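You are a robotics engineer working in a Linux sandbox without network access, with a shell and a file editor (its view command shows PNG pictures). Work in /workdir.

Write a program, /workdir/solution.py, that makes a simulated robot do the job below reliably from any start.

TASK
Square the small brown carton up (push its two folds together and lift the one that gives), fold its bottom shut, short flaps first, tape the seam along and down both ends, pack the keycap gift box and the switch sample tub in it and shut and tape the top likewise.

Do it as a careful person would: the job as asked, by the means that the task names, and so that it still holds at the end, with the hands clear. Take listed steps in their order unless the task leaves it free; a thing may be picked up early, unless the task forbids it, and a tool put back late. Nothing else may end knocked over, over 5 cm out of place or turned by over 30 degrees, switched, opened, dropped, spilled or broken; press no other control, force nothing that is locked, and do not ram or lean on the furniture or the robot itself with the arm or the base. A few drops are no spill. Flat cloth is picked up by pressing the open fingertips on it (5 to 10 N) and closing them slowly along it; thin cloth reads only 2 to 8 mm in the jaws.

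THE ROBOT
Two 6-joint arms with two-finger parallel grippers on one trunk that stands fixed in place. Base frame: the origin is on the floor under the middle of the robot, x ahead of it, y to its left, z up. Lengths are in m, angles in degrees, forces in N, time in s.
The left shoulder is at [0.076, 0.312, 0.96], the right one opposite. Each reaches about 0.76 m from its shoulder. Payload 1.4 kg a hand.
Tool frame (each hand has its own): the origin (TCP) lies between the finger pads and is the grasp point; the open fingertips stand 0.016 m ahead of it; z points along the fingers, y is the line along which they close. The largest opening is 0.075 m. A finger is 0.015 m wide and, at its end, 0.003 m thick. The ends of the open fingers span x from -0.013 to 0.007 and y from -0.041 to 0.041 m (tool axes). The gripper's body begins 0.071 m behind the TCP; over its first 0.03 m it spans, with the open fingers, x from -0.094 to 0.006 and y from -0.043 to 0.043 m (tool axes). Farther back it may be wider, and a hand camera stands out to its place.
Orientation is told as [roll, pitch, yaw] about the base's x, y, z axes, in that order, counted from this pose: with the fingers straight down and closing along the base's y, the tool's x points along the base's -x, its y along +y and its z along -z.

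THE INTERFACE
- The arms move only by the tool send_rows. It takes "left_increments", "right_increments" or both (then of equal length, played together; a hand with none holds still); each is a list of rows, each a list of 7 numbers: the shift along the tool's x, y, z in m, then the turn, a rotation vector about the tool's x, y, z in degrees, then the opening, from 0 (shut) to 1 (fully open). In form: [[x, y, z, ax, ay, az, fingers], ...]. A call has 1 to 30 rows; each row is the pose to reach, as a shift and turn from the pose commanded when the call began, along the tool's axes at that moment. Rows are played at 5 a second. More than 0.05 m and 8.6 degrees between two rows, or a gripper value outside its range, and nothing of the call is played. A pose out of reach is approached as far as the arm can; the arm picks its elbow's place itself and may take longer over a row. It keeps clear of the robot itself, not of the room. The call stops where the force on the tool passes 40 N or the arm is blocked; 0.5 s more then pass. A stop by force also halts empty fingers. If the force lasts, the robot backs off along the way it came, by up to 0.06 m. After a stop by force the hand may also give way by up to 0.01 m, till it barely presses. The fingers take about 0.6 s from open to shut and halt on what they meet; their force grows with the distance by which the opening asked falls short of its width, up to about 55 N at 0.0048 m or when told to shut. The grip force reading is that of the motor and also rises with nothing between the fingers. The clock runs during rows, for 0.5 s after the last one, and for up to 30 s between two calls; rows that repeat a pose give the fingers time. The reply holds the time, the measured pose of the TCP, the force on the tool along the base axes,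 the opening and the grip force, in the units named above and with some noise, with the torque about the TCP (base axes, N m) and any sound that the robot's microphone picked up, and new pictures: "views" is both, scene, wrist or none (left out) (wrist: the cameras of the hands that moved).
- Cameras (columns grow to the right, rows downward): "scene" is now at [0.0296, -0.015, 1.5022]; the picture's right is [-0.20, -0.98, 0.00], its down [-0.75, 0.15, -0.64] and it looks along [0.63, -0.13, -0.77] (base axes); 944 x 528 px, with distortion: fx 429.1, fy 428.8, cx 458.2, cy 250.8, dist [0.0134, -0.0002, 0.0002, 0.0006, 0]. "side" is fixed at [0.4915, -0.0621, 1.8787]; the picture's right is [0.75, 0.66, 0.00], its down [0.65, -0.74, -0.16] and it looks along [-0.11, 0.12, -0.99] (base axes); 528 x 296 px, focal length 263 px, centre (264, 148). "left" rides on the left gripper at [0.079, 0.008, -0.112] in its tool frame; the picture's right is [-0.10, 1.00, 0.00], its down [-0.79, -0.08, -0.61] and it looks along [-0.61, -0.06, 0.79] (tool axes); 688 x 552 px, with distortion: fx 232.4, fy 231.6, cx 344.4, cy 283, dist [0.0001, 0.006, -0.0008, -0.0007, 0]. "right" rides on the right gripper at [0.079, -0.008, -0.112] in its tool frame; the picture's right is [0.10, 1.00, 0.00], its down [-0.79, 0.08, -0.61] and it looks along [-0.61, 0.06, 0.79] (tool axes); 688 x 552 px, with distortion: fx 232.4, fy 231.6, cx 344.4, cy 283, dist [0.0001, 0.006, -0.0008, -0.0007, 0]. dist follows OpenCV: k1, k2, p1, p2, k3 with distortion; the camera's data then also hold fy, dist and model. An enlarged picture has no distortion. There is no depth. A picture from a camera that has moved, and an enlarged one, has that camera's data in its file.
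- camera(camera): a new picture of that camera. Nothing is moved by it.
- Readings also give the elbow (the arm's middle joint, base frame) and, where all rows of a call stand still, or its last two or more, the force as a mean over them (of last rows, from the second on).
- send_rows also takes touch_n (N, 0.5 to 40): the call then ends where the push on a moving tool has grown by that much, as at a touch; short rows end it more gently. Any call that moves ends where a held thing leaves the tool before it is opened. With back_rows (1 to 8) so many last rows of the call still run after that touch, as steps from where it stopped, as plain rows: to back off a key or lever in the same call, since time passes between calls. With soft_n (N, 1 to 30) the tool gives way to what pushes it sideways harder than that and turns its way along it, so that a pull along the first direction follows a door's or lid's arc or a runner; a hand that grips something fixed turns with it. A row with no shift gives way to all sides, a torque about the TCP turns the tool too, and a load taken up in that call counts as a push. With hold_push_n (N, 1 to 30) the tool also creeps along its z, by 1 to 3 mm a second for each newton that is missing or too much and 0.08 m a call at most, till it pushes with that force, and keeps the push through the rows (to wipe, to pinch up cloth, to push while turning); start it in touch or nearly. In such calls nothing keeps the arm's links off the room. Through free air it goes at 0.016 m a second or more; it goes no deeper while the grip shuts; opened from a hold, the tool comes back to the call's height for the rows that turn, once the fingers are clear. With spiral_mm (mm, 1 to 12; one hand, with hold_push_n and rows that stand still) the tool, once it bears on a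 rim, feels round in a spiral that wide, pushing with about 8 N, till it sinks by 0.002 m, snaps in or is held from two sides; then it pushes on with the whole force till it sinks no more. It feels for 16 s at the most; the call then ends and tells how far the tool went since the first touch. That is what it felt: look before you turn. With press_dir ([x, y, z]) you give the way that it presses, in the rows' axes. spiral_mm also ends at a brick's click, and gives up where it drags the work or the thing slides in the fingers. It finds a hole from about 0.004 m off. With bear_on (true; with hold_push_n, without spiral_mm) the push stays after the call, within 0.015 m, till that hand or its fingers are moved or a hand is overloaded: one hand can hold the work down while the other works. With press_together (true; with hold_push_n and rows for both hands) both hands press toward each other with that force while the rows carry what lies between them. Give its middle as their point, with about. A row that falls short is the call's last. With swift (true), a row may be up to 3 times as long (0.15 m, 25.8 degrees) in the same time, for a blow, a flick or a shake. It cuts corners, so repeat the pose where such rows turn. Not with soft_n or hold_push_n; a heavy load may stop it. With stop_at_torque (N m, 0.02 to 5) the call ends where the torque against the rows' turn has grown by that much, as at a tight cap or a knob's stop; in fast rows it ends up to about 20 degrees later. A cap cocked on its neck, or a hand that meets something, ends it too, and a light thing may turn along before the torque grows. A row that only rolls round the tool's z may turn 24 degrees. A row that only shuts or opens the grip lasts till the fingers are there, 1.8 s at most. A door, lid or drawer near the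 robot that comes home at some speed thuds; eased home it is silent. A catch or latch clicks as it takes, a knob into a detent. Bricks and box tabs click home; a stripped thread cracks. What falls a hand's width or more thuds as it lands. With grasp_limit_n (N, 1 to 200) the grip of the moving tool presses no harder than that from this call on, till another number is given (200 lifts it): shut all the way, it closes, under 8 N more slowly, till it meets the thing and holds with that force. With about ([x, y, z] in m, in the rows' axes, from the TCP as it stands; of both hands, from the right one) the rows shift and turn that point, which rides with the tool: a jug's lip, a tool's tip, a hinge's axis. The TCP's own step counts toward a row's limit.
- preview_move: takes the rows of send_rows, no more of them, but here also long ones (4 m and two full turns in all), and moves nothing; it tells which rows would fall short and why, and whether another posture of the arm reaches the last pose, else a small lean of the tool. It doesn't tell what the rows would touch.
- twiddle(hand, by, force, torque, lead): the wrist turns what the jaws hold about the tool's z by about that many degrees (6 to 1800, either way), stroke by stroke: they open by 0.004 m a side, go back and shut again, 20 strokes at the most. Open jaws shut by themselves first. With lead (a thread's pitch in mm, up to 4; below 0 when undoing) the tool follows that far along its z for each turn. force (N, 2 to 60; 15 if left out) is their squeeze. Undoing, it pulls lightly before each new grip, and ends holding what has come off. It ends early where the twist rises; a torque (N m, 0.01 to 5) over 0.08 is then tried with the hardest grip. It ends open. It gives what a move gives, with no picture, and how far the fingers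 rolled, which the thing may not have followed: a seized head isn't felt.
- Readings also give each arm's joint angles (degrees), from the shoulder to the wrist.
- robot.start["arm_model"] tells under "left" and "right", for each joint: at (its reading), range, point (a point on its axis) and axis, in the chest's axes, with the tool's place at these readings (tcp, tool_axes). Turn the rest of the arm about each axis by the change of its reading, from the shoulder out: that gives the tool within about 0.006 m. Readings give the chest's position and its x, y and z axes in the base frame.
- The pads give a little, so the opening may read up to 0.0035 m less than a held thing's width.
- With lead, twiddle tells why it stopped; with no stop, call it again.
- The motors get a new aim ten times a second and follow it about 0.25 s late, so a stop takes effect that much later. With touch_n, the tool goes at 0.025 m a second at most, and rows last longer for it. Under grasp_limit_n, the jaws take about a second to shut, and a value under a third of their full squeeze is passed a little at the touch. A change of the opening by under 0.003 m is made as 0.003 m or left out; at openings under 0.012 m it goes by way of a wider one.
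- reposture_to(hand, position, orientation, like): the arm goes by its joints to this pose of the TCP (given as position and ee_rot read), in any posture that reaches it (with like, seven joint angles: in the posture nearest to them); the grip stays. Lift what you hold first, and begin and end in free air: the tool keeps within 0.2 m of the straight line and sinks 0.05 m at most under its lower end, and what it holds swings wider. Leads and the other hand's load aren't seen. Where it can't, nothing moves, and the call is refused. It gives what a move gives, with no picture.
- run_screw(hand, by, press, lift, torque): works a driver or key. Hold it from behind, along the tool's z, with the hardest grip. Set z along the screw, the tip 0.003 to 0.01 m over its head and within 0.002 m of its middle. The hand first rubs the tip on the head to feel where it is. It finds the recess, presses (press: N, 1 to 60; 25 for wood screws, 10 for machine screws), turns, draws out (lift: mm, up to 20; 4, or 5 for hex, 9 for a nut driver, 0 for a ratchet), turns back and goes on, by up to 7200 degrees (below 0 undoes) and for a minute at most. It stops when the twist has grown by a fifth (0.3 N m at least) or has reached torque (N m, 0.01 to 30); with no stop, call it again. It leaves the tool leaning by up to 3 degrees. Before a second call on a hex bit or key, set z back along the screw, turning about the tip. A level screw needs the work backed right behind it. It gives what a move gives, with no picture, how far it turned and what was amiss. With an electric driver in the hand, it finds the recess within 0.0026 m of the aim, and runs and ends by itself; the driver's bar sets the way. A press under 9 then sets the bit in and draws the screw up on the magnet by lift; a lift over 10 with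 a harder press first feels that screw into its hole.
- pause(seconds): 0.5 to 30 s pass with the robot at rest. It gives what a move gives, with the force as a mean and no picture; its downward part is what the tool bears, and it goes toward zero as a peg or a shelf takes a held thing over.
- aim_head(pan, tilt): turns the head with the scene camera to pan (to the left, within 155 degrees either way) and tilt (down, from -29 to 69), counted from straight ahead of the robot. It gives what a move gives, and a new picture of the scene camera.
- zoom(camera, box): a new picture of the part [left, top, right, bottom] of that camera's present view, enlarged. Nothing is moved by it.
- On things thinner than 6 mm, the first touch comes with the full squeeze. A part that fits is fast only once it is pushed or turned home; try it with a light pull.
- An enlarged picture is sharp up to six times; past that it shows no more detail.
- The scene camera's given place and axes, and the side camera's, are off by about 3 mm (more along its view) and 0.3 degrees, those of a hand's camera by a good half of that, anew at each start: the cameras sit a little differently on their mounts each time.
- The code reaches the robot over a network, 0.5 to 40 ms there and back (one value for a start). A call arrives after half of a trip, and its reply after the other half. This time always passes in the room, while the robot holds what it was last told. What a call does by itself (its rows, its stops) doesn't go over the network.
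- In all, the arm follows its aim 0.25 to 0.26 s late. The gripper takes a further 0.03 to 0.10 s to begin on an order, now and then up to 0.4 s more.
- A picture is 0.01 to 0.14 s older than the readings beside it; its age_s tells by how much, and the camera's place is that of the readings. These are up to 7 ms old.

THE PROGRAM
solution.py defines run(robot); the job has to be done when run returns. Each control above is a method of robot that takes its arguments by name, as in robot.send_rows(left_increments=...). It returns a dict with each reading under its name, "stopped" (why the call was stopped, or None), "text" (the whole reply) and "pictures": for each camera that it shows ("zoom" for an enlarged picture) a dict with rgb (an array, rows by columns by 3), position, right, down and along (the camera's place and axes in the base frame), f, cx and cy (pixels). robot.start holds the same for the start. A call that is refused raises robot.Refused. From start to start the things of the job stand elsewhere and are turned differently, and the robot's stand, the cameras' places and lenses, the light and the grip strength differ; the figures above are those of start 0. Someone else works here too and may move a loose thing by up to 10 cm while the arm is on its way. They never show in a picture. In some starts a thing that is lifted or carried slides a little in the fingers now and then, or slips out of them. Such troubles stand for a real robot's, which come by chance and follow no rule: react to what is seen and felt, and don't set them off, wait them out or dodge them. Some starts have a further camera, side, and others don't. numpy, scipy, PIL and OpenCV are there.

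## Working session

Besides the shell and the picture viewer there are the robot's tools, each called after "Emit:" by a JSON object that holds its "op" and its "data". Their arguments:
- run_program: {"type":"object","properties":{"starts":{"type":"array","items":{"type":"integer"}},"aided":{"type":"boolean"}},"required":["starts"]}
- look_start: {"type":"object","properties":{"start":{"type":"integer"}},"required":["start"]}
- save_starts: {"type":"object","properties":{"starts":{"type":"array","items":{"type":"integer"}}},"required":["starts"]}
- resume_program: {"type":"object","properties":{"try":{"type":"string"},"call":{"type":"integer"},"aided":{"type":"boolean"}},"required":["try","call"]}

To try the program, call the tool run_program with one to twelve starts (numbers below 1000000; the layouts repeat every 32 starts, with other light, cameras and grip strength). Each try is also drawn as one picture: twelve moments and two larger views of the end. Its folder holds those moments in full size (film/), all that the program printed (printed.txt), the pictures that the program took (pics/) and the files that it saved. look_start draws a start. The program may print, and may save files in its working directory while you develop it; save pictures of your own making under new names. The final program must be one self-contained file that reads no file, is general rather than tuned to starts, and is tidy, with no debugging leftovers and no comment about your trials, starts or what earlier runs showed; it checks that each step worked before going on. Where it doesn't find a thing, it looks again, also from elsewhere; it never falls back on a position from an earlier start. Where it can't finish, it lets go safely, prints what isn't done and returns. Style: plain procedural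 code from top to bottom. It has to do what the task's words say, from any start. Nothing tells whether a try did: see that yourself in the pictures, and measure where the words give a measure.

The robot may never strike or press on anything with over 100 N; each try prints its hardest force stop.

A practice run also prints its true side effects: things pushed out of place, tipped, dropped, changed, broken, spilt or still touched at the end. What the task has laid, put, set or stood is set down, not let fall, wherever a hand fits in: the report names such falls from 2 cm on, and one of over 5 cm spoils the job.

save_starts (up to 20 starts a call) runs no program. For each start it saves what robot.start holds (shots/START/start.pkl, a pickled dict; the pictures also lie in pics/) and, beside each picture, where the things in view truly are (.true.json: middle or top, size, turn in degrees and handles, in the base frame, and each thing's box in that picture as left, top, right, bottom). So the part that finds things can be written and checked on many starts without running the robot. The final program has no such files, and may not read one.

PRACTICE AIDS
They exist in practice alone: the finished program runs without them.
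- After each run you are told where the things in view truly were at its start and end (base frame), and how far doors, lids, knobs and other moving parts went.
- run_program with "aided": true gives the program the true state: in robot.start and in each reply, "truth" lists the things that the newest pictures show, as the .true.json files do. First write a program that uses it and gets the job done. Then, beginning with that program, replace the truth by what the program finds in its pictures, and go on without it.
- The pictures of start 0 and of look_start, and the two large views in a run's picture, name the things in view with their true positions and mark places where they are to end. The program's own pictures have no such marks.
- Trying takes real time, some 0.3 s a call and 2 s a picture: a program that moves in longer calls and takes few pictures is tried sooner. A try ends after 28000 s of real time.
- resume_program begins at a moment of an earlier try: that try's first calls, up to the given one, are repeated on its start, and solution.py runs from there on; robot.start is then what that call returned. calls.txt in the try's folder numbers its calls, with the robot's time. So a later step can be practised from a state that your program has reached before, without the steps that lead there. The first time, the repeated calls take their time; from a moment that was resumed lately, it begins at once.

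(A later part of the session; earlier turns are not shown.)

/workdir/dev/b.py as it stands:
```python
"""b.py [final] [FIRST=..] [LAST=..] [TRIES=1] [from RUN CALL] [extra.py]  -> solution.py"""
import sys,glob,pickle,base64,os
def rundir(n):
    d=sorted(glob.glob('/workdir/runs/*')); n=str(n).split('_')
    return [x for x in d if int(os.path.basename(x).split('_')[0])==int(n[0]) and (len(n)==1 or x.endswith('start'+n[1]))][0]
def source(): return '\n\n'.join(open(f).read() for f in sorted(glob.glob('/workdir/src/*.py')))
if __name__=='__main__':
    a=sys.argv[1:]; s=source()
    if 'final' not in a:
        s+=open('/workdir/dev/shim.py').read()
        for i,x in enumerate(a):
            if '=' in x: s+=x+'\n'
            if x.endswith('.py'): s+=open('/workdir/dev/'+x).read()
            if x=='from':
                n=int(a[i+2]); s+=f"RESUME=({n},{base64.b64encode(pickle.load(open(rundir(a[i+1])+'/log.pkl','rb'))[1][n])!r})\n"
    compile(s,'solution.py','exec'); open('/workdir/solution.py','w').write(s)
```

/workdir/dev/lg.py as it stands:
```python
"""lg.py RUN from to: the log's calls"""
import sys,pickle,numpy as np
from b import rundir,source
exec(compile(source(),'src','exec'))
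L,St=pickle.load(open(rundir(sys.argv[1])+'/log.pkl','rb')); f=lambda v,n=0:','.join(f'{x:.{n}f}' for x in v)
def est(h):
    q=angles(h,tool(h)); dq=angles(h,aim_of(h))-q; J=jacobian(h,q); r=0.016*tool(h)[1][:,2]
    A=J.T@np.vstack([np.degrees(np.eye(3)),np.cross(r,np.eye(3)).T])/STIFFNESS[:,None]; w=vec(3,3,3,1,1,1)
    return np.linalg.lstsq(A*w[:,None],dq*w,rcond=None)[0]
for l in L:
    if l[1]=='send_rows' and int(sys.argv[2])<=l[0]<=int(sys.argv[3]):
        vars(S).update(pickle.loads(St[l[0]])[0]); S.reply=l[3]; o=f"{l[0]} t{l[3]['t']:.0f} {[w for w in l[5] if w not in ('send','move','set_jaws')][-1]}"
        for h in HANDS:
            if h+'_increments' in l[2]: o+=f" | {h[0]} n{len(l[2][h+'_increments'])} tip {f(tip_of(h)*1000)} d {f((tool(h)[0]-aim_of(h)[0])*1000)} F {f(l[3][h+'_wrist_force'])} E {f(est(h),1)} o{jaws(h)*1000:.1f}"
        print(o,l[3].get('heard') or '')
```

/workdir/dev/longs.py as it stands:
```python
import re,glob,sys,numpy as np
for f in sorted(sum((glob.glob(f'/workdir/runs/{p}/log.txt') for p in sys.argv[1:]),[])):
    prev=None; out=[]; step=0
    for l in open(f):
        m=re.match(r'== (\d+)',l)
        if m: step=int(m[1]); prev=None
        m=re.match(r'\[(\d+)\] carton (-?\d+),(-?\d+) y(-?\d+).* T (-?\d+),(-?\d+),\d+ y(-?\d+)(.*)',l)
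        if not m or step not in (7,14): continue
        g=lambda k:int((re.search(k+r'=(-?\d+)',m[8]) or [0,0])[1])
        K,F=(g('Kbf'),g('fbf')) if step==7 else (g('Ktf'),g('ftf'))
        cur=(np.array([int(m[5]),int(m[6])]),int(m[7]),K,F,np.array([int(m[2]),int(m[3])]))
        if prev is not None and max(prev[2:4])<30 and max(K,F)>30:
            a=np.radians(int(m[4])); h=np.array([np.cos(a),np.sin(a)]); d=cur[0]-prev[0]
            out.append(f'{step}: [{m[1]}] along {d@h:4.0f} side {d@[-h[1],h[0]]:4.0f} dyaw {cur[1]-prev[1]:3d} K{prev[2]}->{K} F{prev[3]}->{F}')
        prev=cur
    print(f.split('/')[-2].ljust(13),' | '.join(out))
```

```bash
cd /workdir/dev; for s in 125 129; do grep -n -B9 -A9 "long flap did not" ../runs/106_start$s/log.txt | cut -c1-150; echo; done; python3 lg.py 106_125 211 230 | cut -c1-200
```

```text
60-== 7 [196] t392 shutting and taping the bottom
61-[197] gun 451,-550 y34 v1.00 e.92 c.90 T 450,-549,769 y35
62-[198] carton 440,-132 y45 n-3 f1 v.98 e.61 c.85 T 438,-131,866 y45 t90 lbf=92 rbf=92 Kw=93 lw=87 rw=87
63-[200] carton 439,-132 y44 v.27 e.56 c.72 T 438,-131,866 y45 t90 lbf=92 rbf=92 Kw=93 lw=87 rw=87
64-[206] carton 443,-130 y44 n17 f1 v.98 e.65 c.86 T 442,-129,866 y45 t90 fbf=17 lbf=92 rbf=92 Kw=92 lw=88 rw=88
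65-[208] carton 444,-130 y44 v.93 e.63 c.86 T 442,-129,866 y45 t90 fbf=17 lbf=92 rbf=92 Kw=92 lw=88 rw=88
66-[214] carton 440,-128 y44 n17 f17 v1.00 e.69 c.83 T 439,-127,866 y45 t90 Kbf=16 fbf=17 lbf=92 rbf=92 Kw=92 lw=88 rw=88
67-[217] carton 440,-127 y45 v.94 e.63 c.77 T 439,-127,866 y45 t90 Kbf=16 fbf=17 lbf=92 rbf=92 Kw=92 lw=88 rw=88
68-[229] carton 401,-171 y54 f17 n42 v1.00 e.66 c.87 T 402,-169,866 y54 t90 Kbf=17 fbf=41 lbf=92 rbf=92 ftf=2 Kw=93 lw=87 rw=87
69:While shutting and taping the bottom: a long flap did not fold.
70-[231] gun 451,-550 y34 v1.00 e.91 c.89 T 450,-549,769 y35
71-[232] carton 402,-171 y54 f17 n43 v1.00 e.67 c.87 T 402,-169,866 y54 t90 Kbf=17 fbf=41 lbf=92 rbf=92 ftf=2 Kw=93 lw=87 rw=87
72-[234] carton 402,-171 y54 v.93 e.63 c.86 T 402,-169,866 y54 t90 Kbf=17 fbf=41 lbf=92 rbf=92 ftf=2 Kw=93 lw=87 rw=87
73-[241] carton 440,-134 y45 f12 n42 v.99 e.66 c.85 T 439,-133,866 y46 t90 Kbf=12 fbf=41 lbf=92 rbf=92 Kw=92 lw=88 rw=88
74-[242] carton 440,-134 y46 n42 f12 v.99 e.66 c.85 T 439,-133,866 y46 t90 Kbf=12 fbf=41 lbf=92 rbf=92 Kw=92 lw=88 rw=88
75-[245] carton 441,-134 y46 v.97 e.65 c.80 T 439,-133,866 y46 t90 Kbf=12 fbf=41 lbf=92 rbf=92 Kw=92 lw=88 rw=88
76-[257] carton 443,-140 y50 f46 n43 v1.00 e.64 c.85 T 442,-139,866 y50 t90 Kbf=45 fbf=40 lbf=92 rbf=92 Kw=93 lw=87 rw=87
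77-[259] carton 442,-139 y50 v.60 e.66 c.84 T 442,-139,866 y50 t90 Kbf=45 fbf=40 lbf=92 rbf=92 Kw=93 lw=87 rw=87
78-[262] carton 442,-137 y50 v.66 e.65 c.84 T 444,-137,866 y50 t90 Kbf=90 fbf=90 lbf=92 rbf=92 Ktf=2 Kw=93 lw=87 rw=87

59-== 7 [199] t396 shutting and taping the bottom
60-[200] gun 459,-526 y28 v.97 e.87 c.89 T 455,-533,769 y29
61-[201] carton 441,-129 y46 n-3 f3 v.98 e.61 c.85 T 435,-133,866 y46 t90 lbf=93 rbf=92 Kw=93 lw=87 rw=87
62-[203] carton 443,-129 y46 v.23 e.56 c.88 T 435,-133,866 y46 t90 lbf=93 rbf=92 Kw=93 lw=87 rw=87
63-[209] carton 444,-129 y46 n15 f2 v.98 e.70 c.86 T 438,-132,866 y46 t90 fbf=16 lbf=93 rbf=92 Kw=92 lw=88 rw=88
64-[211] carton 444,-129 y47 v.92 e.66 c.86 T 438,-132,866 y46 t90 fbf=16 lbf=93 rbf=92 Kw=92 lw=88 rw=88
65-[217] carton 443,-133 y45 n15 f19 v1.00 e.64 c.83 T 438,-137,866 y45 t90 Kbf=17 fbf=16 lbf=93 rbf=92 Kw=93 lw=87 rw=87
66-[220] carton 443,-133 y45 v.94 e.65 c.79 T 438,-137,866 y45 t90 Kbf=17 fbf=16 lbf=93 rbf=92 Kw=93 lw=87 rw=87
67-[232] carton 412,-166 y51 f21 n44 v1.00 e.64 c.85 T 407,-169,866 y51 t90 Kbf=20 fbf=44 lbf=93 rbf=92 ftf=5 Kw=93 lw=87 rw=87
68:While shutting and taping the bottom: a long flap did not fold.
69-[234] gun 458,-526 y28 v1.00 e.87 c.89 T 455,-533,769 y29
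70-[235] carton 412,-166 y51 f22 n45 v1.00 e.65 c.85 T 407,-169,866 y51 t90 Kbf=20 fbf=44 lbf=93 rbf=92 ftf=5 Kw=93 lw=87 rw=87
71-[237] carton 412,-166 y51 v.98 e.65 c.84 T 407,-169,866 y51 t90 Kbf=20 fbf=44 lbf=93 rbf=92 ftf=5 Kw=93 lw=87 rw=87
72-[244] carton 442,-130 y47 f15 n45 v.99 e.63 c.85 T 437,-133,866 y47 t90 Kbf=14 fbf=44 lbf=93 rbf=92 ftf=4 Kw=93 lw=87 rw=87
73-[245] carton 442,-130 y47 n45 f15 v1.00 e.63 c.85 T 437,-133,866 y47 t90 Kbf=14 fbf=44 lbf=93 rbf=92 ftf=4 Kw=93 lw=87 rw=87
74-[248] carton 442,-130 y47 v.97 e.64 c.83 T 437,-133,866 y47 t90 Kbf=14 fbf=44 lbf=93 rbf=92 ftf=4 Kw=93 lw=87 rw=87
75-[260] carton 440,-133 y49 f45 n45 v1.00 e.63 c.85 T 436,-135,866 y50 t90 Kbf=44 fbf=44 lbf=93 rbf=92 ftf=5 Kw=93 lw=87 rw=87
76-[262] carton 440,-132 y49 v.57 e.56 c.85 T 436,-135,866 y50 t90 Kbf=44 fbf=44 lbf=93 rbf=92 ftf=5 Kw=93 lw=87 rw=87
77-[265] carton 440,-129 y50 v.60 e.54 c.87 T 438,-133,866 y50 t90 Kbf=90 fbf=90 lbf=93 rbf=92 ftf=3 Kw=93 lw=87 rw=87

211 t430 break_crease | l n14 tip 490,-83,942 d -0,-2,0 F -6,6,-1 E 0.5,0.0,-0.2 o3.0 
212 t432 break_crease | l n6 tip 437,-62,1010 d 0,0,-1 F 3,-4,1 E -0.5,0.2,0.7 o34.0 
213 t436 travel | l n19 tip 304,420,1006 d 1,-1,1 F 1,1,1 E 0.2,0.2,-2.2 o34.0 
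215 t441 travel | l n16 tip 489,-55,1026 d -2,-0,3 F -7,4,-3 E 0.8,-1.4,-2.1 o0.0 
216 t443 travel | r n7 tip 386,-197,1026 d -2,-1,2 F -3,-0,-1 E 0.7,1.4,-2.9 o0.0 
218 t445 fold_pair | l n4 tip 482,-62,972 d -2,0,1 F 8,-5,3 E 0.5,-0.6,-1.1 o0.0 | r n4 tip 394,-190,973 d -1,-1,2 F -1,-0,0 E 0.6,1.3,-2.7 o0.0 
219 t446 push_through | l n2 tip 465,-75,965 d 5,3,2 F 6,0,3 E -1.0,-1.2,-1.1 o0.0 | r n2 tip 412,-177,968 d -6,-5,0 F -4,-3,-2 E 1.8,2.8,-3.7 o0.0 
220 t447 push_through | l n2 tip 460,-79,960 d 12,1,6 F -4,7,0 E -2.0,-1.8,-2.6 o0.0 | r n2 tip 418,-170,963 d -12,-6,-0 F 1,-3,5 E 2.7,2.9,-4.1 o0.0 
221 t448 push_through | l n2 tip 461,-78,953 d 15,2,6 F 7,-0,6 E -2.4,-2.2,-3.0 o0.0 | r n2 tip 421,-166,956 d -8,-2,2 F -5,-2,4 E 2.1,2.0,-4.4 o0.0 
222 t449 push_through | l n2 tip 457,-83,949 d 17,2,10 F 8,3,8 E -2.3,-3.5,-5.0 o0.0 | r n2 tip 423,-165,947 d -6,-1,3 F -2,-3,6 E 1.6,1.8,-4.1 o0.0 
223 t450 push_through | l n2 tip 459,-84,939 d 23,5,9 F -2,10,5 E -3.6,-3.5,-4.4 o0.0 | r n2 tip 422,-165,936 d -7,-3,2 F -4,-4,4 E 1.5,2.0,-3.7 o0.0 
224 t451 push_through | l n2 tip 459,-87,933 d 27,8,13 F 5,5,8 E -3.6,-5.1,-6.8 o0.0 | r n2 tip 422,-165,925 d -8,-6,1 F -2,-3,5 E 1.7,2.8,-4.2 o0.0 
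225 t452 push_through | l n2 tip 433,-93,910 d 2,1,-0 F -6,6,-2 E -0.7,-0.4,0.1 o0.0 | r n2 tip 427,-159,914 d -2,-1,0 F 6,1,1 E 0.2,0.6,-1.0 o0.0 
226 t455 fold_pair | l n12 tip 493,-52,999 d 1,2,2 F -8,3,-2 E 0.1,-1.1,-1.2 o0.0 | r n12 tip 389,-196,995 d 2,1,-2 F -1,-1,-1 E -0.5,-1.3,3.5 o0.0 
227 t459 travel | l n16 tip 305,422,1003 d 1,2,-1 F 3,2,2 E -0.3,-0.2,2.4 o0.0 
228 t461 travel | r n7 tip 304,-421,1004 d 1,-1,-0 F 4,-1,1 E -0.2,0.1,0.8 o0.0 
```

```bash
cd /workdir/dev; python3 longs.py '089*' '093*' '099*' | cut -c1-75; diff <(sed -n '/^def fold_long/,/^def hold_shut/p' ../tmp/src_099/c_steps.py) <(sed -n '/^def fold_long/,/^def hold_shut/p' ../src/c_steps.py); python3 lg.py 106_125 243 255 | cut -c1-170
```

```text
089_start47   7: [234] along   -3 side    1 dyaw   1 K17->43 F17->44
089_start49   7: [220] along   -2 side    1 dyaw   1 K17->42 F17->44 | 14: 
089_start51   7: [219] along   -5 side    4 dyaw   3 K18->38 F17->44 | 14: 
089_start52   7: [228] along   -4 side    1 dyaw   1 K17->40 F17->43 | 14: 
089_start53   7: [227] along   -5 side   -0 dyaw   2 K17->41 F17->43 | 14: 
089_start54   7: [229] along   -3 side    0 dyaw   1 K17->41 F17->44 | 14: 
089_start55   7: [256] along   -3 side    1 dyaw   2 K17->42 F17->44 | 14: 
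089_start56   
093_start57   7: [233] along   -1 side   -0 dyaw   1 K17->43 F16->43 | 14: 
093_start58   7: [222] along   -1 side    0 dyaw   2 K18->42 F16->42 | 14: 
093_start59   7: [222] along   -6 side    0 dyaw   2 K17->38 F16->43 | 14: 
093_start60   7: [231] along   -9 side   -0 dyaw   2 K17->36 F17->43 | 14: 
093_start62   7: [239] along   -3 side   -2 dyaw   0 K18->42 F16->42 | 14: 
093_start63   7: [239] along   -3 side    0 dyaw   2 K17->42 F16->44 | 14: 
093_start79   7: [226] along  -39 side    0 dyaw   5 K16->18 F16->42
093_start88   7: [234] along   -1 side    0 dyaw   1 K17->42 F17->43 | 14: 
099_start100  7: [224] along   -6 side   -1 dyaw   0 K18->42 F17->43 | 14: 
099_start101  7: [224] along   -6 side    1 dyaw   2 K17->41 F17->43
099_start102  7: [241] along  -12 side    1 dyaw   3 K17->39 F17->44 | 14: 
099_start103  7: [228] along  -30 side    6 dyaw   7 K17->21 F16->45
099_start104  7: [225] along   -6 side    1 dyaw   1 K18->42 F17->42 | 14: 
099_start105  7: [233] along   -4 side   -1 dyaw   1 K17->42 F17->43 | 14: 
099_start106  7: [208] along   -5 side   -0 dyaw   1 K17->42 F17->42 | 14: 
099_start107  7: [234] along   -6 side    1 dyaw   1 K17->43 F17->43 | 14: 
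099_start108  7: [225] along   -4 side   -0 dyaw   2 K17->45 F17->43 | 14: 
099_start109  7: [234] along   -6 side   -1 dyaw   0 K17->44 F17->43 | 14: 
099_start110  7: [234] along  -11 side    1 dyaw   2 K17->40 F17->43 | 14: 
099_start111  7: [225] along   -6 side    0 dyaw   2 K16->42 F17->42 | 14: 
8,10c8
<         # The left arm yields more than the right one, so both aim a little to the near side.
<         x, y, _ = at(carton, 0) - 0.003 * heading(carton.yaw)
<         fold_pair(changed(carton, x=x, y=y), styles, 88, 0, 0.048, 5.5, [hand for hand in HANDS if getattr(carton, styles[hand][0]) > 33])
---
>         fold_pair(carton, styles, 88, 0, 0.048, 5.5, [hand for hand in HANDS if getattr(carton, styles[hand][0]) > 33])
243 t492 travel | l n16 tip 495,-53,1020 d 0,1,-1 F -7,4,-4 E -0.3,-0.0,0.4 o0.0 
244 t494 travel | r n6 tip 382,-211,1022 d -2,-1,-1 F -4,-1,-1 E -0.0,-0.2,1.0 o0.0 
246 t497 fold_pair | l n7 tip 484,-64,972 d -1,0,2 F -6,4,-2 E 0.7,-1.0,-1.3 o0.0 | r n7 tip 386,-208,903 d -0,-0,1 F 2,-1,1 E 0.3,0.5,-1.3 o0.0 
247 t498 push_through | l n2 tip 466,-75,967 d 5,6,2 F -4,5,-1 E -0.2,-2.6,-2.2 o0.0 | r n2 tip 398,-200,904 d -6,-4,-2 F 2,-0,-0 E 1.4,1.9,-1.3 o0.0 
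248 t499 push_through | l n2 tip 457,-79,961 d 10,8,4 F -3,8,1 E -1.5,-3.6,-3.4 o0.0 | r n2 tip 401,-199,905 d -11,-9,-5 F -0,-3,1 E 2.3,3.3,-1.3 o0.0 
249 t500 push_through | l n2 tip 455,-82,958 d 10,6,8 F 4,2,7 E -1.1,-3.6,-5.1 o0.0 | r n2 tip 401,-200,905 d -9,-7,-4 F -0,-2,2 E 1.9,3.0,-1.2 o0.0 
250 t500 push_through | l n2 tip 451,-86,951 d 9,3,9 F -4,7,4 E -1.1,-3.0,-5.2 o0.0 | r n2 tip 401,-200,904 d -6,-6,-3 F -4,-3,-1 E 1.6,2.5,-0.9 o0.0 
251 t501 push_through | l n2 tip 446,-91,942 d 7,-0,8 F 6,-3,8 E -0.6,-1.9,-4.5 o0.0 | r n2 tip 400,-200,904 d -4,-5,-3 F -5,-0,-1 E 0.9,1.7,-0.2 o0.0 
252 t502 push_through | l n2 tip 444,-93,934 d 5,-2,10 F 1,1,8 E 0.4,-2.1,-5.4 o0.0 | r n2 tip 399,-200,903 d -1,-3,-1 F -0,-0,-1 E 0.2,0.7,0.2 o0.0 
253 t504 push_through | l n3 tip 443,-94,922 d 2,-4,11 F -2,2,9 E 0.9,-1.8,-6.5 o0.0 | r n3 tip 395,-201,903 d 1,-0,1 F -0,1,-0 E 0.2,0.4,-1.0 o0.0 
254 t507 fold_pair | l n14 tip 490,-57,998 d -0,1,-0 F -1,0,-1 E 0.2,-0.5,-0.3 o0.0 | r n14 tip 390,-206,999 d 1,-2,2 F -4,-1,-2 E 0.4,1.3,-3.0 o0.0 
255 t511 travel | l n16 tip 303,419,1005 d -1,-2,1 F -2,-1,-2 E 0.1,0.3,-2.1 o0.0 
```

```bash
cd /workdir; ls; wc -l src/*; diff -r src tmp/src_106 && echo same
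```

```text
__pycache__
dev
pics
runs
shots
solution.py
src
start0
tmp
  397 src/a_base.py
  411 src/b_vision.py
  542 src/c_steps.py
  408 src/d_tape.py
   94 src/e_run.py
 1852 total
same
```

```bash
cd /workdir; cat src/e_run.py; grep -n "^def " src/c_steps.py
```

```text
# ---------------------------------------------------------------- the job

STEPS = (('looking round', survey),
         ('making room', make_room),
         ('squaring the carton up', square_up),
         ('standing the carton bottom up', stand_up),
         ("folding the bottom's short flaps", fold_short_flaps),
         ('turning the carton for taping', turn_for_taping),
         ('turning the tape gun', ready_gun),
         ('shutting and taping the bottom', shut_and_tape),
         ('tipping the carton over', tip_over),
         ('standing the carton upright', stand_up),
         ('packing the gift box', pack_gift_box),
         ('packing the tub', pack_tub),
         ("folding the top's short flaps", fold_short_flaps),
         ('turning the carton for taping', turn_for_taping),
         ('shutting and taping the top', shut_and_tape),
         ('putting the tape gun back', put_gun_back))


def over_carton(hand):
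    return gap_to_block(np.array([[*tip_of(hand)[:2], TABLE + 0.05, 0]]), *block_of('carton')) < -0.025


def set_down(hand):
    """Puts the gun or an item back where it was taken, or lowers the carton."""
    p, R, _ = aim = aim_of(hand)
    if S.held[hand] == 'gun':
        move({hand: [raised(hand, aim, 0.08)]}, step=0.01)
        lay_gun_down()
    elif S.held[hand] in ITEMS:
        if over_carton(hand):
            move({hand: [raised(hand, aim, max(0, TABLE + 0.22 - p[2]))]}, step=0.012)
        put_down(S.held[hand], S.taken_at)
    else:
        drop = min(p[2] + R[2] @ ball[:3] for ball in S.load[hand]) - TABLE
        move({hand: [shifted(aim, -max(drop, 0) * UP)]}, step=0.01)


def back_away(hand):
    """Opens the jaws if they grip, and draws the hand back along its fingers till it is clear."""
    if S.held[hand] or jaws(hand) > 0.075 * S.opening[hand] + 0.002:
        release(hand, 0.82)
    for step in range(8):
        if aside(hand) or step > 1 and clearance(hand, aim_of(hand)) > 0.015:
            break
        way = [raised(hand, shifted(aim_of(hand), back=back), up) for back, up in ((0.03, 0.005), (0.015, 0.025), (0, 0.03))]
        move({hand: [max(way, key=lambda pose: min(2, margin(hand, pose)))]}, step=0.015)


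def let_go():
    """Sets down what the hands hold and takes them away."""
    call('pause', seconds=2)
    name, (x, y, _) = S.held['left'], tip_of('left')
    if name in ITEMS and not holds('left'):
        S.things[name] = changed(S.things[name], x=x, y=y)
        if S.things['carton'].sealed and not S.things['carton'].lying and over_carton('left'):
            del S.things[name]      # it has slipped into the carton
    laden = [hand for hand in HANDS if holds(hand)]
    actions = list(itertools.product((back_away, stand_by), (hand for hand in HANDS if hand not in laden)))
    for action, hand in actions + list(itertools.product((set_down, back_away, stand_by), laden)):
        try:
            action(hand)
        except Trouble as trouble:
            print(f'While letting go: {trouble}.')


def attempt(words, step):
    for S.tries in range(4):
        try:
            step()
            return True
        except Trouble as trouble:
            print(f'While {words}: {trouble}.')
            let_go()
    return False


def begin(robot):
    S.robot, S.reply, S.heard, S.things, S.edge = robot, robot.start, '', {}, 0.2
    S.gun_home = S.tape = None
    S.error = {hand: np.zeros(14) for hand in HANDS}
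    S.sent = {hand: reading(hand) for hand in HANDS}
    S.opening = {hand: min(1, jaws(hand) / 0.075) for hand in HANDS}
    S.held, S.load, S.least = dict.fromkeys(HANDS), {hand: [] for hand in HANDS}, dict.fromkeys(HANDS, 0)


def run(robot):
    begin(robot)
    for done, (words, step) in enumerate(STEPS):
        if not attempt(words, step):
            print('Not done: ' + ', '.join(words for words, _ in STEPS[done:]) + '.')
            return
    print('The carton is packed and taped shut.')
6:def survey():
35:def work_place():
41:def taping_place():
47:def clearance(hand, pose, but=()):
52:def shut_on(hand, what, force, least, most):
58:def holds(hand):
62:def take_along(hand, name, points):
68:def release(hand, opening):
73:def lower(hand, most):
85:def corners_of(name):
92:def item_grip(name, thing, turn, lean=0, tilt=0):
97:def best_grip(name, thing, leans, tilts, present=()):
110:def pick_up(name, leans, tilts):
136:def put_down(name, place):
144:def squaring_place():
148:def right_side(name):
152:def handy(name):
156:def set_aside(name):
177:def make_room():
189:def slid_to(place, near, turn):
216:def fold_line(carton):
222:def rising_fold(crease, right, shear):
227:def anchor(crease, yaw, shear, push=0, press=0):
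234:def crack_open(carton, push, height):
269:def fork(crease, yaw, shear, up=None, back=0, press=None):
283:def open_out(carton, hold):
306:def square_up():
320:def on_flap(crease, M, slant, opening=0):
326:def stand_up():
374:def drag_to(place):
405:def turn_for_taping():
411:def on_fold(hand, carton, style, angle, radius, out=0, force=0):
423:def fold_pair(carton, styles, top, hold, radius, force, steadying=()):
457:def break_crease(carton, flap):
480:def broken_in(flaps, **spans):
492:def fold_short_flaps():
503:def astride_seam(carton, opening, up=0, force=0):
510:def beside_seam(carton, up=0, force=0):
518:def fold_long_flaps():
533:def hold_shut(carton):
```

```bash
cd /workdir; sed -n 370,542p src/c_steps.py; cat dev/longs.py
```

```text
    move({'left': [shifted(free, opening=0.8), shifted(free, back=0.075, opening=0.8)]})
    stand_by('left')


def drag_to(place):
    """Takes the standing carton by a long flap and brings it to another place."""
    carton = find('carton', far=(-20, 20), near=(-20, 20))
    if apart(carton, SimpleNamespace(**place)) < 0.02 and abs(carton.yaw - place['yaw']) < 6:
        return
    stages = [changed(carton, **{key: getattr(carton, key) + k * (place[key] - getattr(carton, key)) for key in place})
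              for k in np.linspace(0, 1, 5)]
    lift = (0.002 if carton.sealed else 0.012) * UP

    def plan(flap, slant):
        grips = [on_flap(hinge(stage, flap)[0] - 0.001 * UP, rz(stage.yaw), slant) for stage in stages]
        return [shifted(grips[0], back=0.075, opening=0.8), shifted(grips[0], opening=0.8), *(shifted(grip, lift) for grip in grips),
                grips[-1], shifted(grips[-1], back=0.09, opening=0.8)]

    options = [(flap, slant) for flap in ('far', 'near') for slant in (25, 30, 35, 40, 45)]
    poses = plan(*max(options, key=lambda o: min(10, margin('left', *plan(*o))) - 0.1 * o[1] - max(10, getattr(carton, o[0]))))
    stand_by('right')
    travel('left', poses[0])
    check_unmoved('carton')
    move({'left': poses[1:2]}, step=0.02)
    shut_on('left', 'the flap', 25, 0.001, 0.008)
    take_along('left', 'carton', corners_of('carton'))
    move({'left': poses[2:-1]}, step=0.012, turn=4)
    S.things['carton'] = stages[-1]
    release('left', 0.8)
    move({'left': poses[-1:]}, step=0.025)
    stand_by('left')
    carton = find('carton', far=(-20, 20), near=(-20, 20))
    check(apart(carton, stages[-1]) < 0.025 and abs(carton.yaw - place['yaw']) < 8, 'the carton did not come along')


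def turn_for_taping():
    drag_to(taping_place())


# ---------------------------------------------------------------- folding the flaps

def on_fold(hand, carton, style, angle, radius, out=0, force=0):
    """Shut fingertips on the outside of a flap that stands at this angle."""
    flap, offset, leans, sides, turn = style
    crease, inward = hinge(carton, flap)
    along, normal = np.cross(UP, inward), sin(angle) * UP - cos(angle) * inward
    lean, side = (np.tan(np.radians(np.interp(angle, [0, 90, 150], values))) for values in (leans, sides))
    tip = crease + offset * along + radius * (sin(angle) * inward + cos(angle) * UP) + out * normal
    R = leaned(hand, tip, axes(lean * inward + side * along - UP, rz(turn) @ -inward), 14)
    tip += (0.002 + 0.01 * abs(R[:, 0] @ normal) + 0.002 * abs(R[:, 1] @ normal)) * normal + 0.003 * R[:, 0]
    return fingertips(hand, tip, R, -force * normal)


def fold_pair(carton, styles, top, hold, radius, force, steadying=()):
    """Both hands fold two facing flaps at once, so that the pushes cancel; a steadying hand pushes on its wall instead."""
    rest, first = max(30, top - 90), min(getattr(carton, style[0]) for style in styles.values())
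    lead = dict.fromkeys(HANDS, 0)

    def pose(hand, angle, out=0, push=0):
        if hand in steadying:
            return on_fold(hand, carton, styles[hand], 0, -0.015, out, push * cos(angle))
        fold = on_fold(hand, carton, styles[hand], angle, np.interp(angle, [30, 90], [radius + 0.005, radius]), out, push)
        return shifted(fold, lead[hand] * np.interp(angle, [70, 110], [1, 0]) * (push > 0) * hinge(carton, styles[hand][0])[1])

    def push_through(angles):
        move({hand: [pose(hand, angle, push=force * np.interp(angle, [first, first + 20], [0, 1])) for angle in angles] for hand in HANDS})

    for hand in HANDS:
        travel(hand, on_fold(hand, carton, styles[hand], first, 0.1 if first < 30 else 0.055, 0.035))
    check_unmoved('carton')
    move({hand: [on_fold(hand, carton, styles[hand], first, 0.06, 0.025), pose(hand, first, 0.01)] for hand in HANDS}, step=0.02)
    angle = first
    while angle < 68:
        push_through([angle + 5, angle + 10])
        angle += 10
        # A hand that stays behind would slide down its flap, so it is given a lead.
        for hand in HANDS:
            p, R, _ = pose(hand, angle)
            miss = (p + 0.016 * R[:, 2] - tip_of(hand)) @ hinge(carton, styles[hand][0])[1]
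            lead[hand] = np.clip(lead[hand] + miss, -0.01, 0.025)
    push_through(np.arange(top, angle, -6)[::-1])
    if hold:
        call('pause', seconds=hold)
    move({hand: [pose(hand, top + k * (rest - top), 0.015 * k) for k in np.linspace(0, 1, 10)]
          + [on_fold(hand, carton, styles[hand], rest, 0.065, 0.045)] for hand in HANDS})


def break_crease(carton, flap):
    """Bends a flap in with the jaws; a push against its fresh crease would shove the carton away or shear it."""
    hand, slants, offset = ('right', (36, 40), 0.015) if flap in HANDS else ('left', range(20, 50, 5), 0)
    (crease, inward), first = hinge(carton, flap), getattr(carton, flap)
    way = 1 if flap in ('near', 'right') else -1

    def plan(slant):
        grips = [on_flap(crease + offset * heading(carton.yaw) - 0.001 * UP, rz(bearing(way * inward)) @ ry(way * angle), slant)
                 for angle in (*np.linspace(first, 44, 8), 44, 34, 27, 20)]
        return [shifted(grips[0], back=0.075, opening=0.6), shifted(grips[0], opening=0.6), shifted(grips[0], opening=0.15),
                *grips, *(shifted(grips[-1], back=back, opening=0.45) for back in (0, 0, 0.09))]

    poses = plan(max(slants, key=lambda slant: min(10, margin(hand, *plan(slant))) - 0.1 * slant))
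    travel(hand, poses[0])
    check_unmoved('carton')
    move({hand: poses[1:3]}, step=0.02)
    shut_on(hand, 'the flap', 25, 0.001, 0.008)
    move({hand: poses[3:-3]})
    move({hand: poses[-3:]}, step=0.025)
    S.things['carton'] = changed(carton, **{flap: 20})
    stand_by(hand)


def broken_in(flaps, **spans):
    """The carton as it is seen once these flaps lean inward."""
    spans.update(dict.fromkeys(flaps, (-20, 110)))
    carton = find('carton', **spans)
    for flap in flaps:
        if getattr(carton, flap) < 12:
            break_crease(carton, flap)
            carton = find('carton', **spans)
            check(getattr(carton, flap) > 12, f'the {flap} flap did not bend')
    return carton


def fold_short_flaps():
    """Folds the short flaps so far past flat that they stay down."""
    drag_to(work_place())
    carton = find('carton', left=(-20, 110), right=(-20, 110)) if S.things['carton'].sealed else broken_in(HANDS, shear=(74, 104))
    fold_pair(carton, {hand: (hand, 0, (34, 32, 17), (0, 0, 0), 0) for hand in HANDS}, min(158, 152 + 3 * S.tries), 10, 0.05, 3.5)
    S.things['carton'] = changed(carton, left=92, right=92, shear=90)
    stand_by(*HANDS)
    carton = find('carton', left=(-20, 110), right=(-20, 110))
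    check(min(carton.left, carton.right) > 84, 'a short flap stands up again')


def astride_seam(carton, opening, up=0, force=0):
    """The open left fingertips, one on each long flap."""
    R = rpy(0, -35, carton.yaw - 90)
    tip = at(carton, hinge(carton, 'far')[0][2] + 0.004 + up) + 0.07 * heading(carton.yaw + 90)
    return fingertips('left', tip - 0.007 * R[:, 0], R, -force * UP, opening)


def beside_seam(carton, up=0, force=0):
    """The shut left fingertips on the far long flap, leaning out of the tape gun's way."""
    Y = rz(carton.yaw)
    z = unit(Y @ vec(-1.6, -1, -1))
    R = axes(z, np.cross(Y[:, 0], z))
    return fingertips('left', at(carton, hinge(carton, 'far')[0][2] + 0.002 + up) + Y @ vec(0.058, 0.07, 0), R, -force * UP)


def fold_long_flaps():
    """Folds the long flaps in so far that they stay half shut; gives the carton as it is then seen."""
    if S.tries % 2 and min(S.things['carton'].far, S.things['carton'].near) < 25:
        turn_for_taping()
    carton = broken_in(('near', 'far'))
    if min(carton.far, carton.near) < 33:
        styles = {'left': ('far', -0.015, (15, 12, 0), (40, 30, 0), 90), 'right': ('near', -0.015, (18, 14, 0), (0, 0, 0), -90)}
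        fold_pair(carton, styles, 88, 0, 0.048, 5.5, [hand for hand in HANDS if getattr(carton, styles[hand][0]) > 33])
        S.things['carton'] = changed(carton, far=42, near=42)
        stand_by(*HANDS)
        carton = find('carton', far=(-20, 95), near=(-20, 95))
        check(min(carton.far, carton.near) > 33, 'a long flap did not fold')
    return carton


def hold_shut(carton):
    """Presses the long flaps down with the left hand, and leaves it there."""
    travel('left', astride_seam(carton, 1, 0.065))
    check_unmoved('carton')
    move({'left': [astride_seam(carton, 1, 0, 9), astride_seam(carton, 0.5, 0, 9)]}, step=0.006)
    move({'left': [astride_seam(carton, 0.5, -0.004, 16)]}, step=0.005)
    S.things['carton'] = changed(carton, far=85, near=85)
    check(tip_of('left')[2] < hinge(carton, 'far')[0][2] + 0.014, 'the long flaps do not shut')
    S.things['carton'] = changed(sighting('carton', turn=8) or carton, far=90, near=90)
    check(apart(S.things['carton'], carton) < 0.012, 'the carton has slid away under the fingers')
import re,glob,sys,numpy as np
for f in sorted(sum((glob.glob(f'/workdir/runs/{p}/log.txt') for p in sys.argv[1:]),[])):
    prev=None; out=[]; step=0
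    for l in open(f):
        m=re.match(r'== (\d+)',l)
        if m: step=int(m[1]); prev=None
        m=re.match(r'\[(\d+)\] carton (-?\d+),(-?\d+) y(-?\d+).* T (-?\d+),(-?\d+),\d+ y(-?\d+)(.*)',l)
        if not m or step not in (7,14): continue
        g=lambda k:int((re.search(k+r'=(-?\d+)',m[8]) or [0,0])[1])
        K,F=(g('Kbf'),g('fbf')) if step==7 else (g('Ktf'),g('ftf'))
        cur=(np.array([int(m[5]),int(m[6])]),int(m[7]),K,F,np.array([int(m[2]),int(m[3])]))
        if prev is not None and max(prev[2:4])<30 and max(K,F)>30:
            a=np.radians(int(m[4])); h=np.array([np.cos(a),np.sin(a)]); d=cur[0]-prev[0]
            out.append(f'{step}: [{m[1]}] along {d@h:4.0f} side {d@[-h[1],h[0]]:4.0f} dyaw {cur[1]-prev[1]:3d} K{prev[2]}->{K} F{prev[3]}->{F}')
        prev=cur
    print(f.split('/')[-2].ljust(13),' | '.join(out))
```

```bash
cd /workdir; grep -n "def shut_and_tape" -A42 src/d_tape.py; cd dev; python3 longs.py '106*'
```

```text
277:def shut_and_tape():
278-    if S.tape != 'cut':
279-        ready_gun()
280-        hold_shut(slid_to(SimpleNamespace(**taping_place()), 0.025, 5) if S.tape else fold_long_flaps())
281-        take_gun()
282-        tape_seam(S.things['carton'])
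283-        lay_gun_down()
284-    stand_by(*HANDS)
285-    S.tape = 'begun'
286-    check_tape(find('carton'))
287-    S.tape = None
288-
289-
290-# ---------------------------------------------------------------- turning the carton over
291-
292-def on_end(hand, pivot, yaw, gap, roll=0, squeeze=0, weight=0):
293-    """Shut fingertips on an end wall, on the axis through the pivot, and rolled about that axis."""
294-    lean, swing, turn = (-45, 42, -30) if hand == 'left' else (42, 50, 70)
295-    inward = -SIDE[hand] * heading(yaw + 90)
296-    tip = pivot - (0.1135 + gap) * inward
297-    R = leaned(hand, tip, axes(rz(yaw) @ ry(roll - swing) @ rx(lean) @ -UP, rz(yaw) @ ry(roll) @ vec(-1, 0, -0.3)) @ rz(turn), 8)
298-    return fingertips(hand, tip - 0.007 * np.sign(R[:, 0] @ inward) * R[:, 0], R, squeeze * inward + weight * UP)
299-
300-
301-def tip_over():
302-    """Lifts the carton between two fingertips, so that it swings round, and lays it down with its open end toward the robot."""
303-    make_room()
304-    goal = changed(S.things['carton'], x=work_place()['x'], y=-0.04, yaw=10)
305-    carton = slid_to(goal, 0.05, 12)
306-    start = at(carton, TABLE + 0.116) - 0.038 * heading(carton.yaw)
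307-    end = vec(max(0.455, S.edge + 0.095), -0.03, TABLE + 0.118)
308-    high = end + vec(-0.07, -0.012, 0.057)
309-
310-    def slack(pivot, yaw, roll):
311-        """How far the fingertips stand outside the places asked for."""
312-        return np.mean([(tool(hand)[0] - on_end(hand, pivot, yaw, gap, roll)[0]) @ heading(yaw + 90) * SIDE[hand] for hand in HANDS])
313-
314-    def carry(*stages):
315-        move({hand: [on_end(hand, pivot, yaw, gap, roll, 8, 0.45) for pivot, yaw, roll in stages] for hand in HANDS}, step=0.005, turn=2.5)
316-
317-    for hand in HANDS:
318-        travel(hand, on_end(hand, start + 0.02 * UP, carton.yaw, 0.04))
319-    check_unmoved('carton')
106_start118  7: [224] along   -3 side    2 dyaw   1 K17->42 F17->43 | 14: [432] along    0 side    0 dyaw   0 K17->41 F17->44
106_start119  7: [252] along   -5 side    1 dyaw   1 K17->42 F16->42 | 14: [459] along    0 side   -1 dyaw   1 K17->39 F18->44
106_start120  7: [225] along   -8 side    1 dyaw   2 K17->38 F17->44 | 14: [440] along   -1 side    1 dyaw   0 K17->39 F17->42
106_start121  7: [224] along   -6 side    1 dyaw   1 K17->39 F17->44 | 14: [460] along    0 side    0 dyaw   0 K16->40 F17->41
106_start122  7: [233] along   -8 side    1 dyaw   1 K17->39 F16->44 | 14: [454] along    0 side    0 dyaw   0 K16->41 F18->42
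106_start123  7: [222] along   -4 side    1 dyaw   1 K17->40 F17->42 | 14: [433] along    1 side    1 dyaw   0 K16->39 F17->42
106_start124  7: [225] along   -7 side   -0 dyaw   2 K17->40 F17->45 | 14: [473] along    0 side    0 dyaw   0 K17->41 F17->44
106_start125  7: [229] along  -56 side    5 dyaw   9 K16->17 F17->41 | 14: [464] along   -3 side   -0 dyaw   1 K16->40 F17->42
106_start126  7: [264] along  -33 side    7 dyaw   8 K17->21 F16->45 | 14: [521] along    1 side    1 dyaw   0 K16->39 F17->43
106_start127  7: [234] along   -8 side    2 dyaw   2 K17->38 F16->44 | 14: [443] along    2 side    0 dyaw   0 K16->40 F17->43
106_start128  7: [224] along   -4 side    1 dyaw   1 K17->42 F17->43 | 14: [431] along    1 side    1 dyaw   0 K16->40 F17->43
106_start129  7: [232] along  -44 side    4 dyaw   6 K17->20 F16->44 | 14: [466] along   -4 side    1 dyaw   1 K16->41 F17->44
```

```bash
cd /workdir; grep -n "OTHER\|^HANDS\|^SIDE" src/*.py | head; grep -n "def stand_by" -A22 src/a_base.py; grep -n "def block_of" -A16 src/*.py; cat dev/ed.py; cat dev/xlog.py
```

```text
src/a_base.py:13:HANDS = ('left', 'right')
src/a_base.py:14:SIDE = {'left': 1, 'right': -1}
393:def stand_by(*hands):
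394-    """Takes the hands up and aside, clear of the carton."""
395-    for hand in hands:
396-        if not aside(hand):
397-            travel(hand, (vec(0.3, 0.42 * SIDE[hand], 1.02), rpy(0, -12, 15 * SIDE[hand]), S.opening[hand]))
src/a_base.py:319:def block_of(name):
src/a_base.py-320-    """A block (middle, yaw, half size) round one of the things on the table."""
src/a_base.py-321-    thing = S.things[name]
src/a_base.py-322-    if name != 'carton':
src/a_base.py-323-        return at(thing, TABLE + SIZE[name][2] / 2), thing.yaw, np.array(SIZE[name]) / 2
src/a_base.py-324-    corners = np.vstack(carton_faces(thing)) @ rz(thing.yaw)
src/a_base.py-325-    return rz(thing.yaw) @ (corners.max(axis=0) + corners.min(axis=0)) / 2, thing.yaw, np.ptp(corners, axis=0) / 2
src/a_base.py-326-
src/a_base.py-327-
src/a_base.py-328-def blocks(but=()):
src/a_base.py-329-    """The table, the leaflet stands, the robot's plate and post, and the loose things."""
src/a_base.py-330-    low = max([S.edge + FREE_DEPTH] + [thing.x + 0.045 for thing in S.things.values()])
src/a_base.py-331-    steps = ((S.edge, 0.66, TABLE), (low, TABLE, 0.8), (low + 0.025, 0.8, 0.87), (S.edge + 0.395, 0.87, 0.965), (S.edge + 0.38, 0.965, 1.005))
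src/a_base.py-332-    fixed = [(vec(x + 0.5, 0, (foot + top) / 2), 0, vec(0.5, 2, (top - foot) / 2)) for x, foot, top in steps]
src/a_base.py-333-    fixed += [(vec(0, 0, 0.85), 0, vec(0.155, 0.41, 0.043)), (vec(-0.042, 0, 1.3), 0, vec(0.027, 0.027, 0.4))]
src/a_base.py-334-    return fixed + [block_of(name) for name in S.things if name not in but]
src/a_base.py-335-
"""helpers for editing src"""
def sub(f,a,b,n=1):
    p=f'/workdir/src/{f}'; import glob; p=glob.glob(p+'*')[0]; s=open(p).read(); assert s.count(a)>=1 and (n==0 or s.count(a)==n),(s.count(a),a); open(p,'w').write(s.replace(a,b))
def cut(f,a,b,new):
    import glob; p=glob.glob(f'/workdir/src/{f}*')[0]; s=open(p).read(); i=s.index(a); j=s.index(b,i+1) if b else len(s); open(p,'w').write(s[:i]+new+s[j:])
_rs = roller_slip
def roller_slip():
    s = _rs(); print('! slip', (s * 1000).round(), (S.hub * 1000).round()); return s
_si = seen_inside
def seen_inside(c, n, g):
    t = _si(c, n, g); k = D.known; ci, b = k['small brown carton inside'], k[LONG[n]]
    print('! inside', t and (1000 * rz(c.yaw).T @ (at(t, 0) - at(c, 0))).round(1)[:2], 'T', (rz(ci['yaw'] + 90).T @ (np.array(b['centre']) - np.array(ci['top'])) * 1000).round()[:2]); return t
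```

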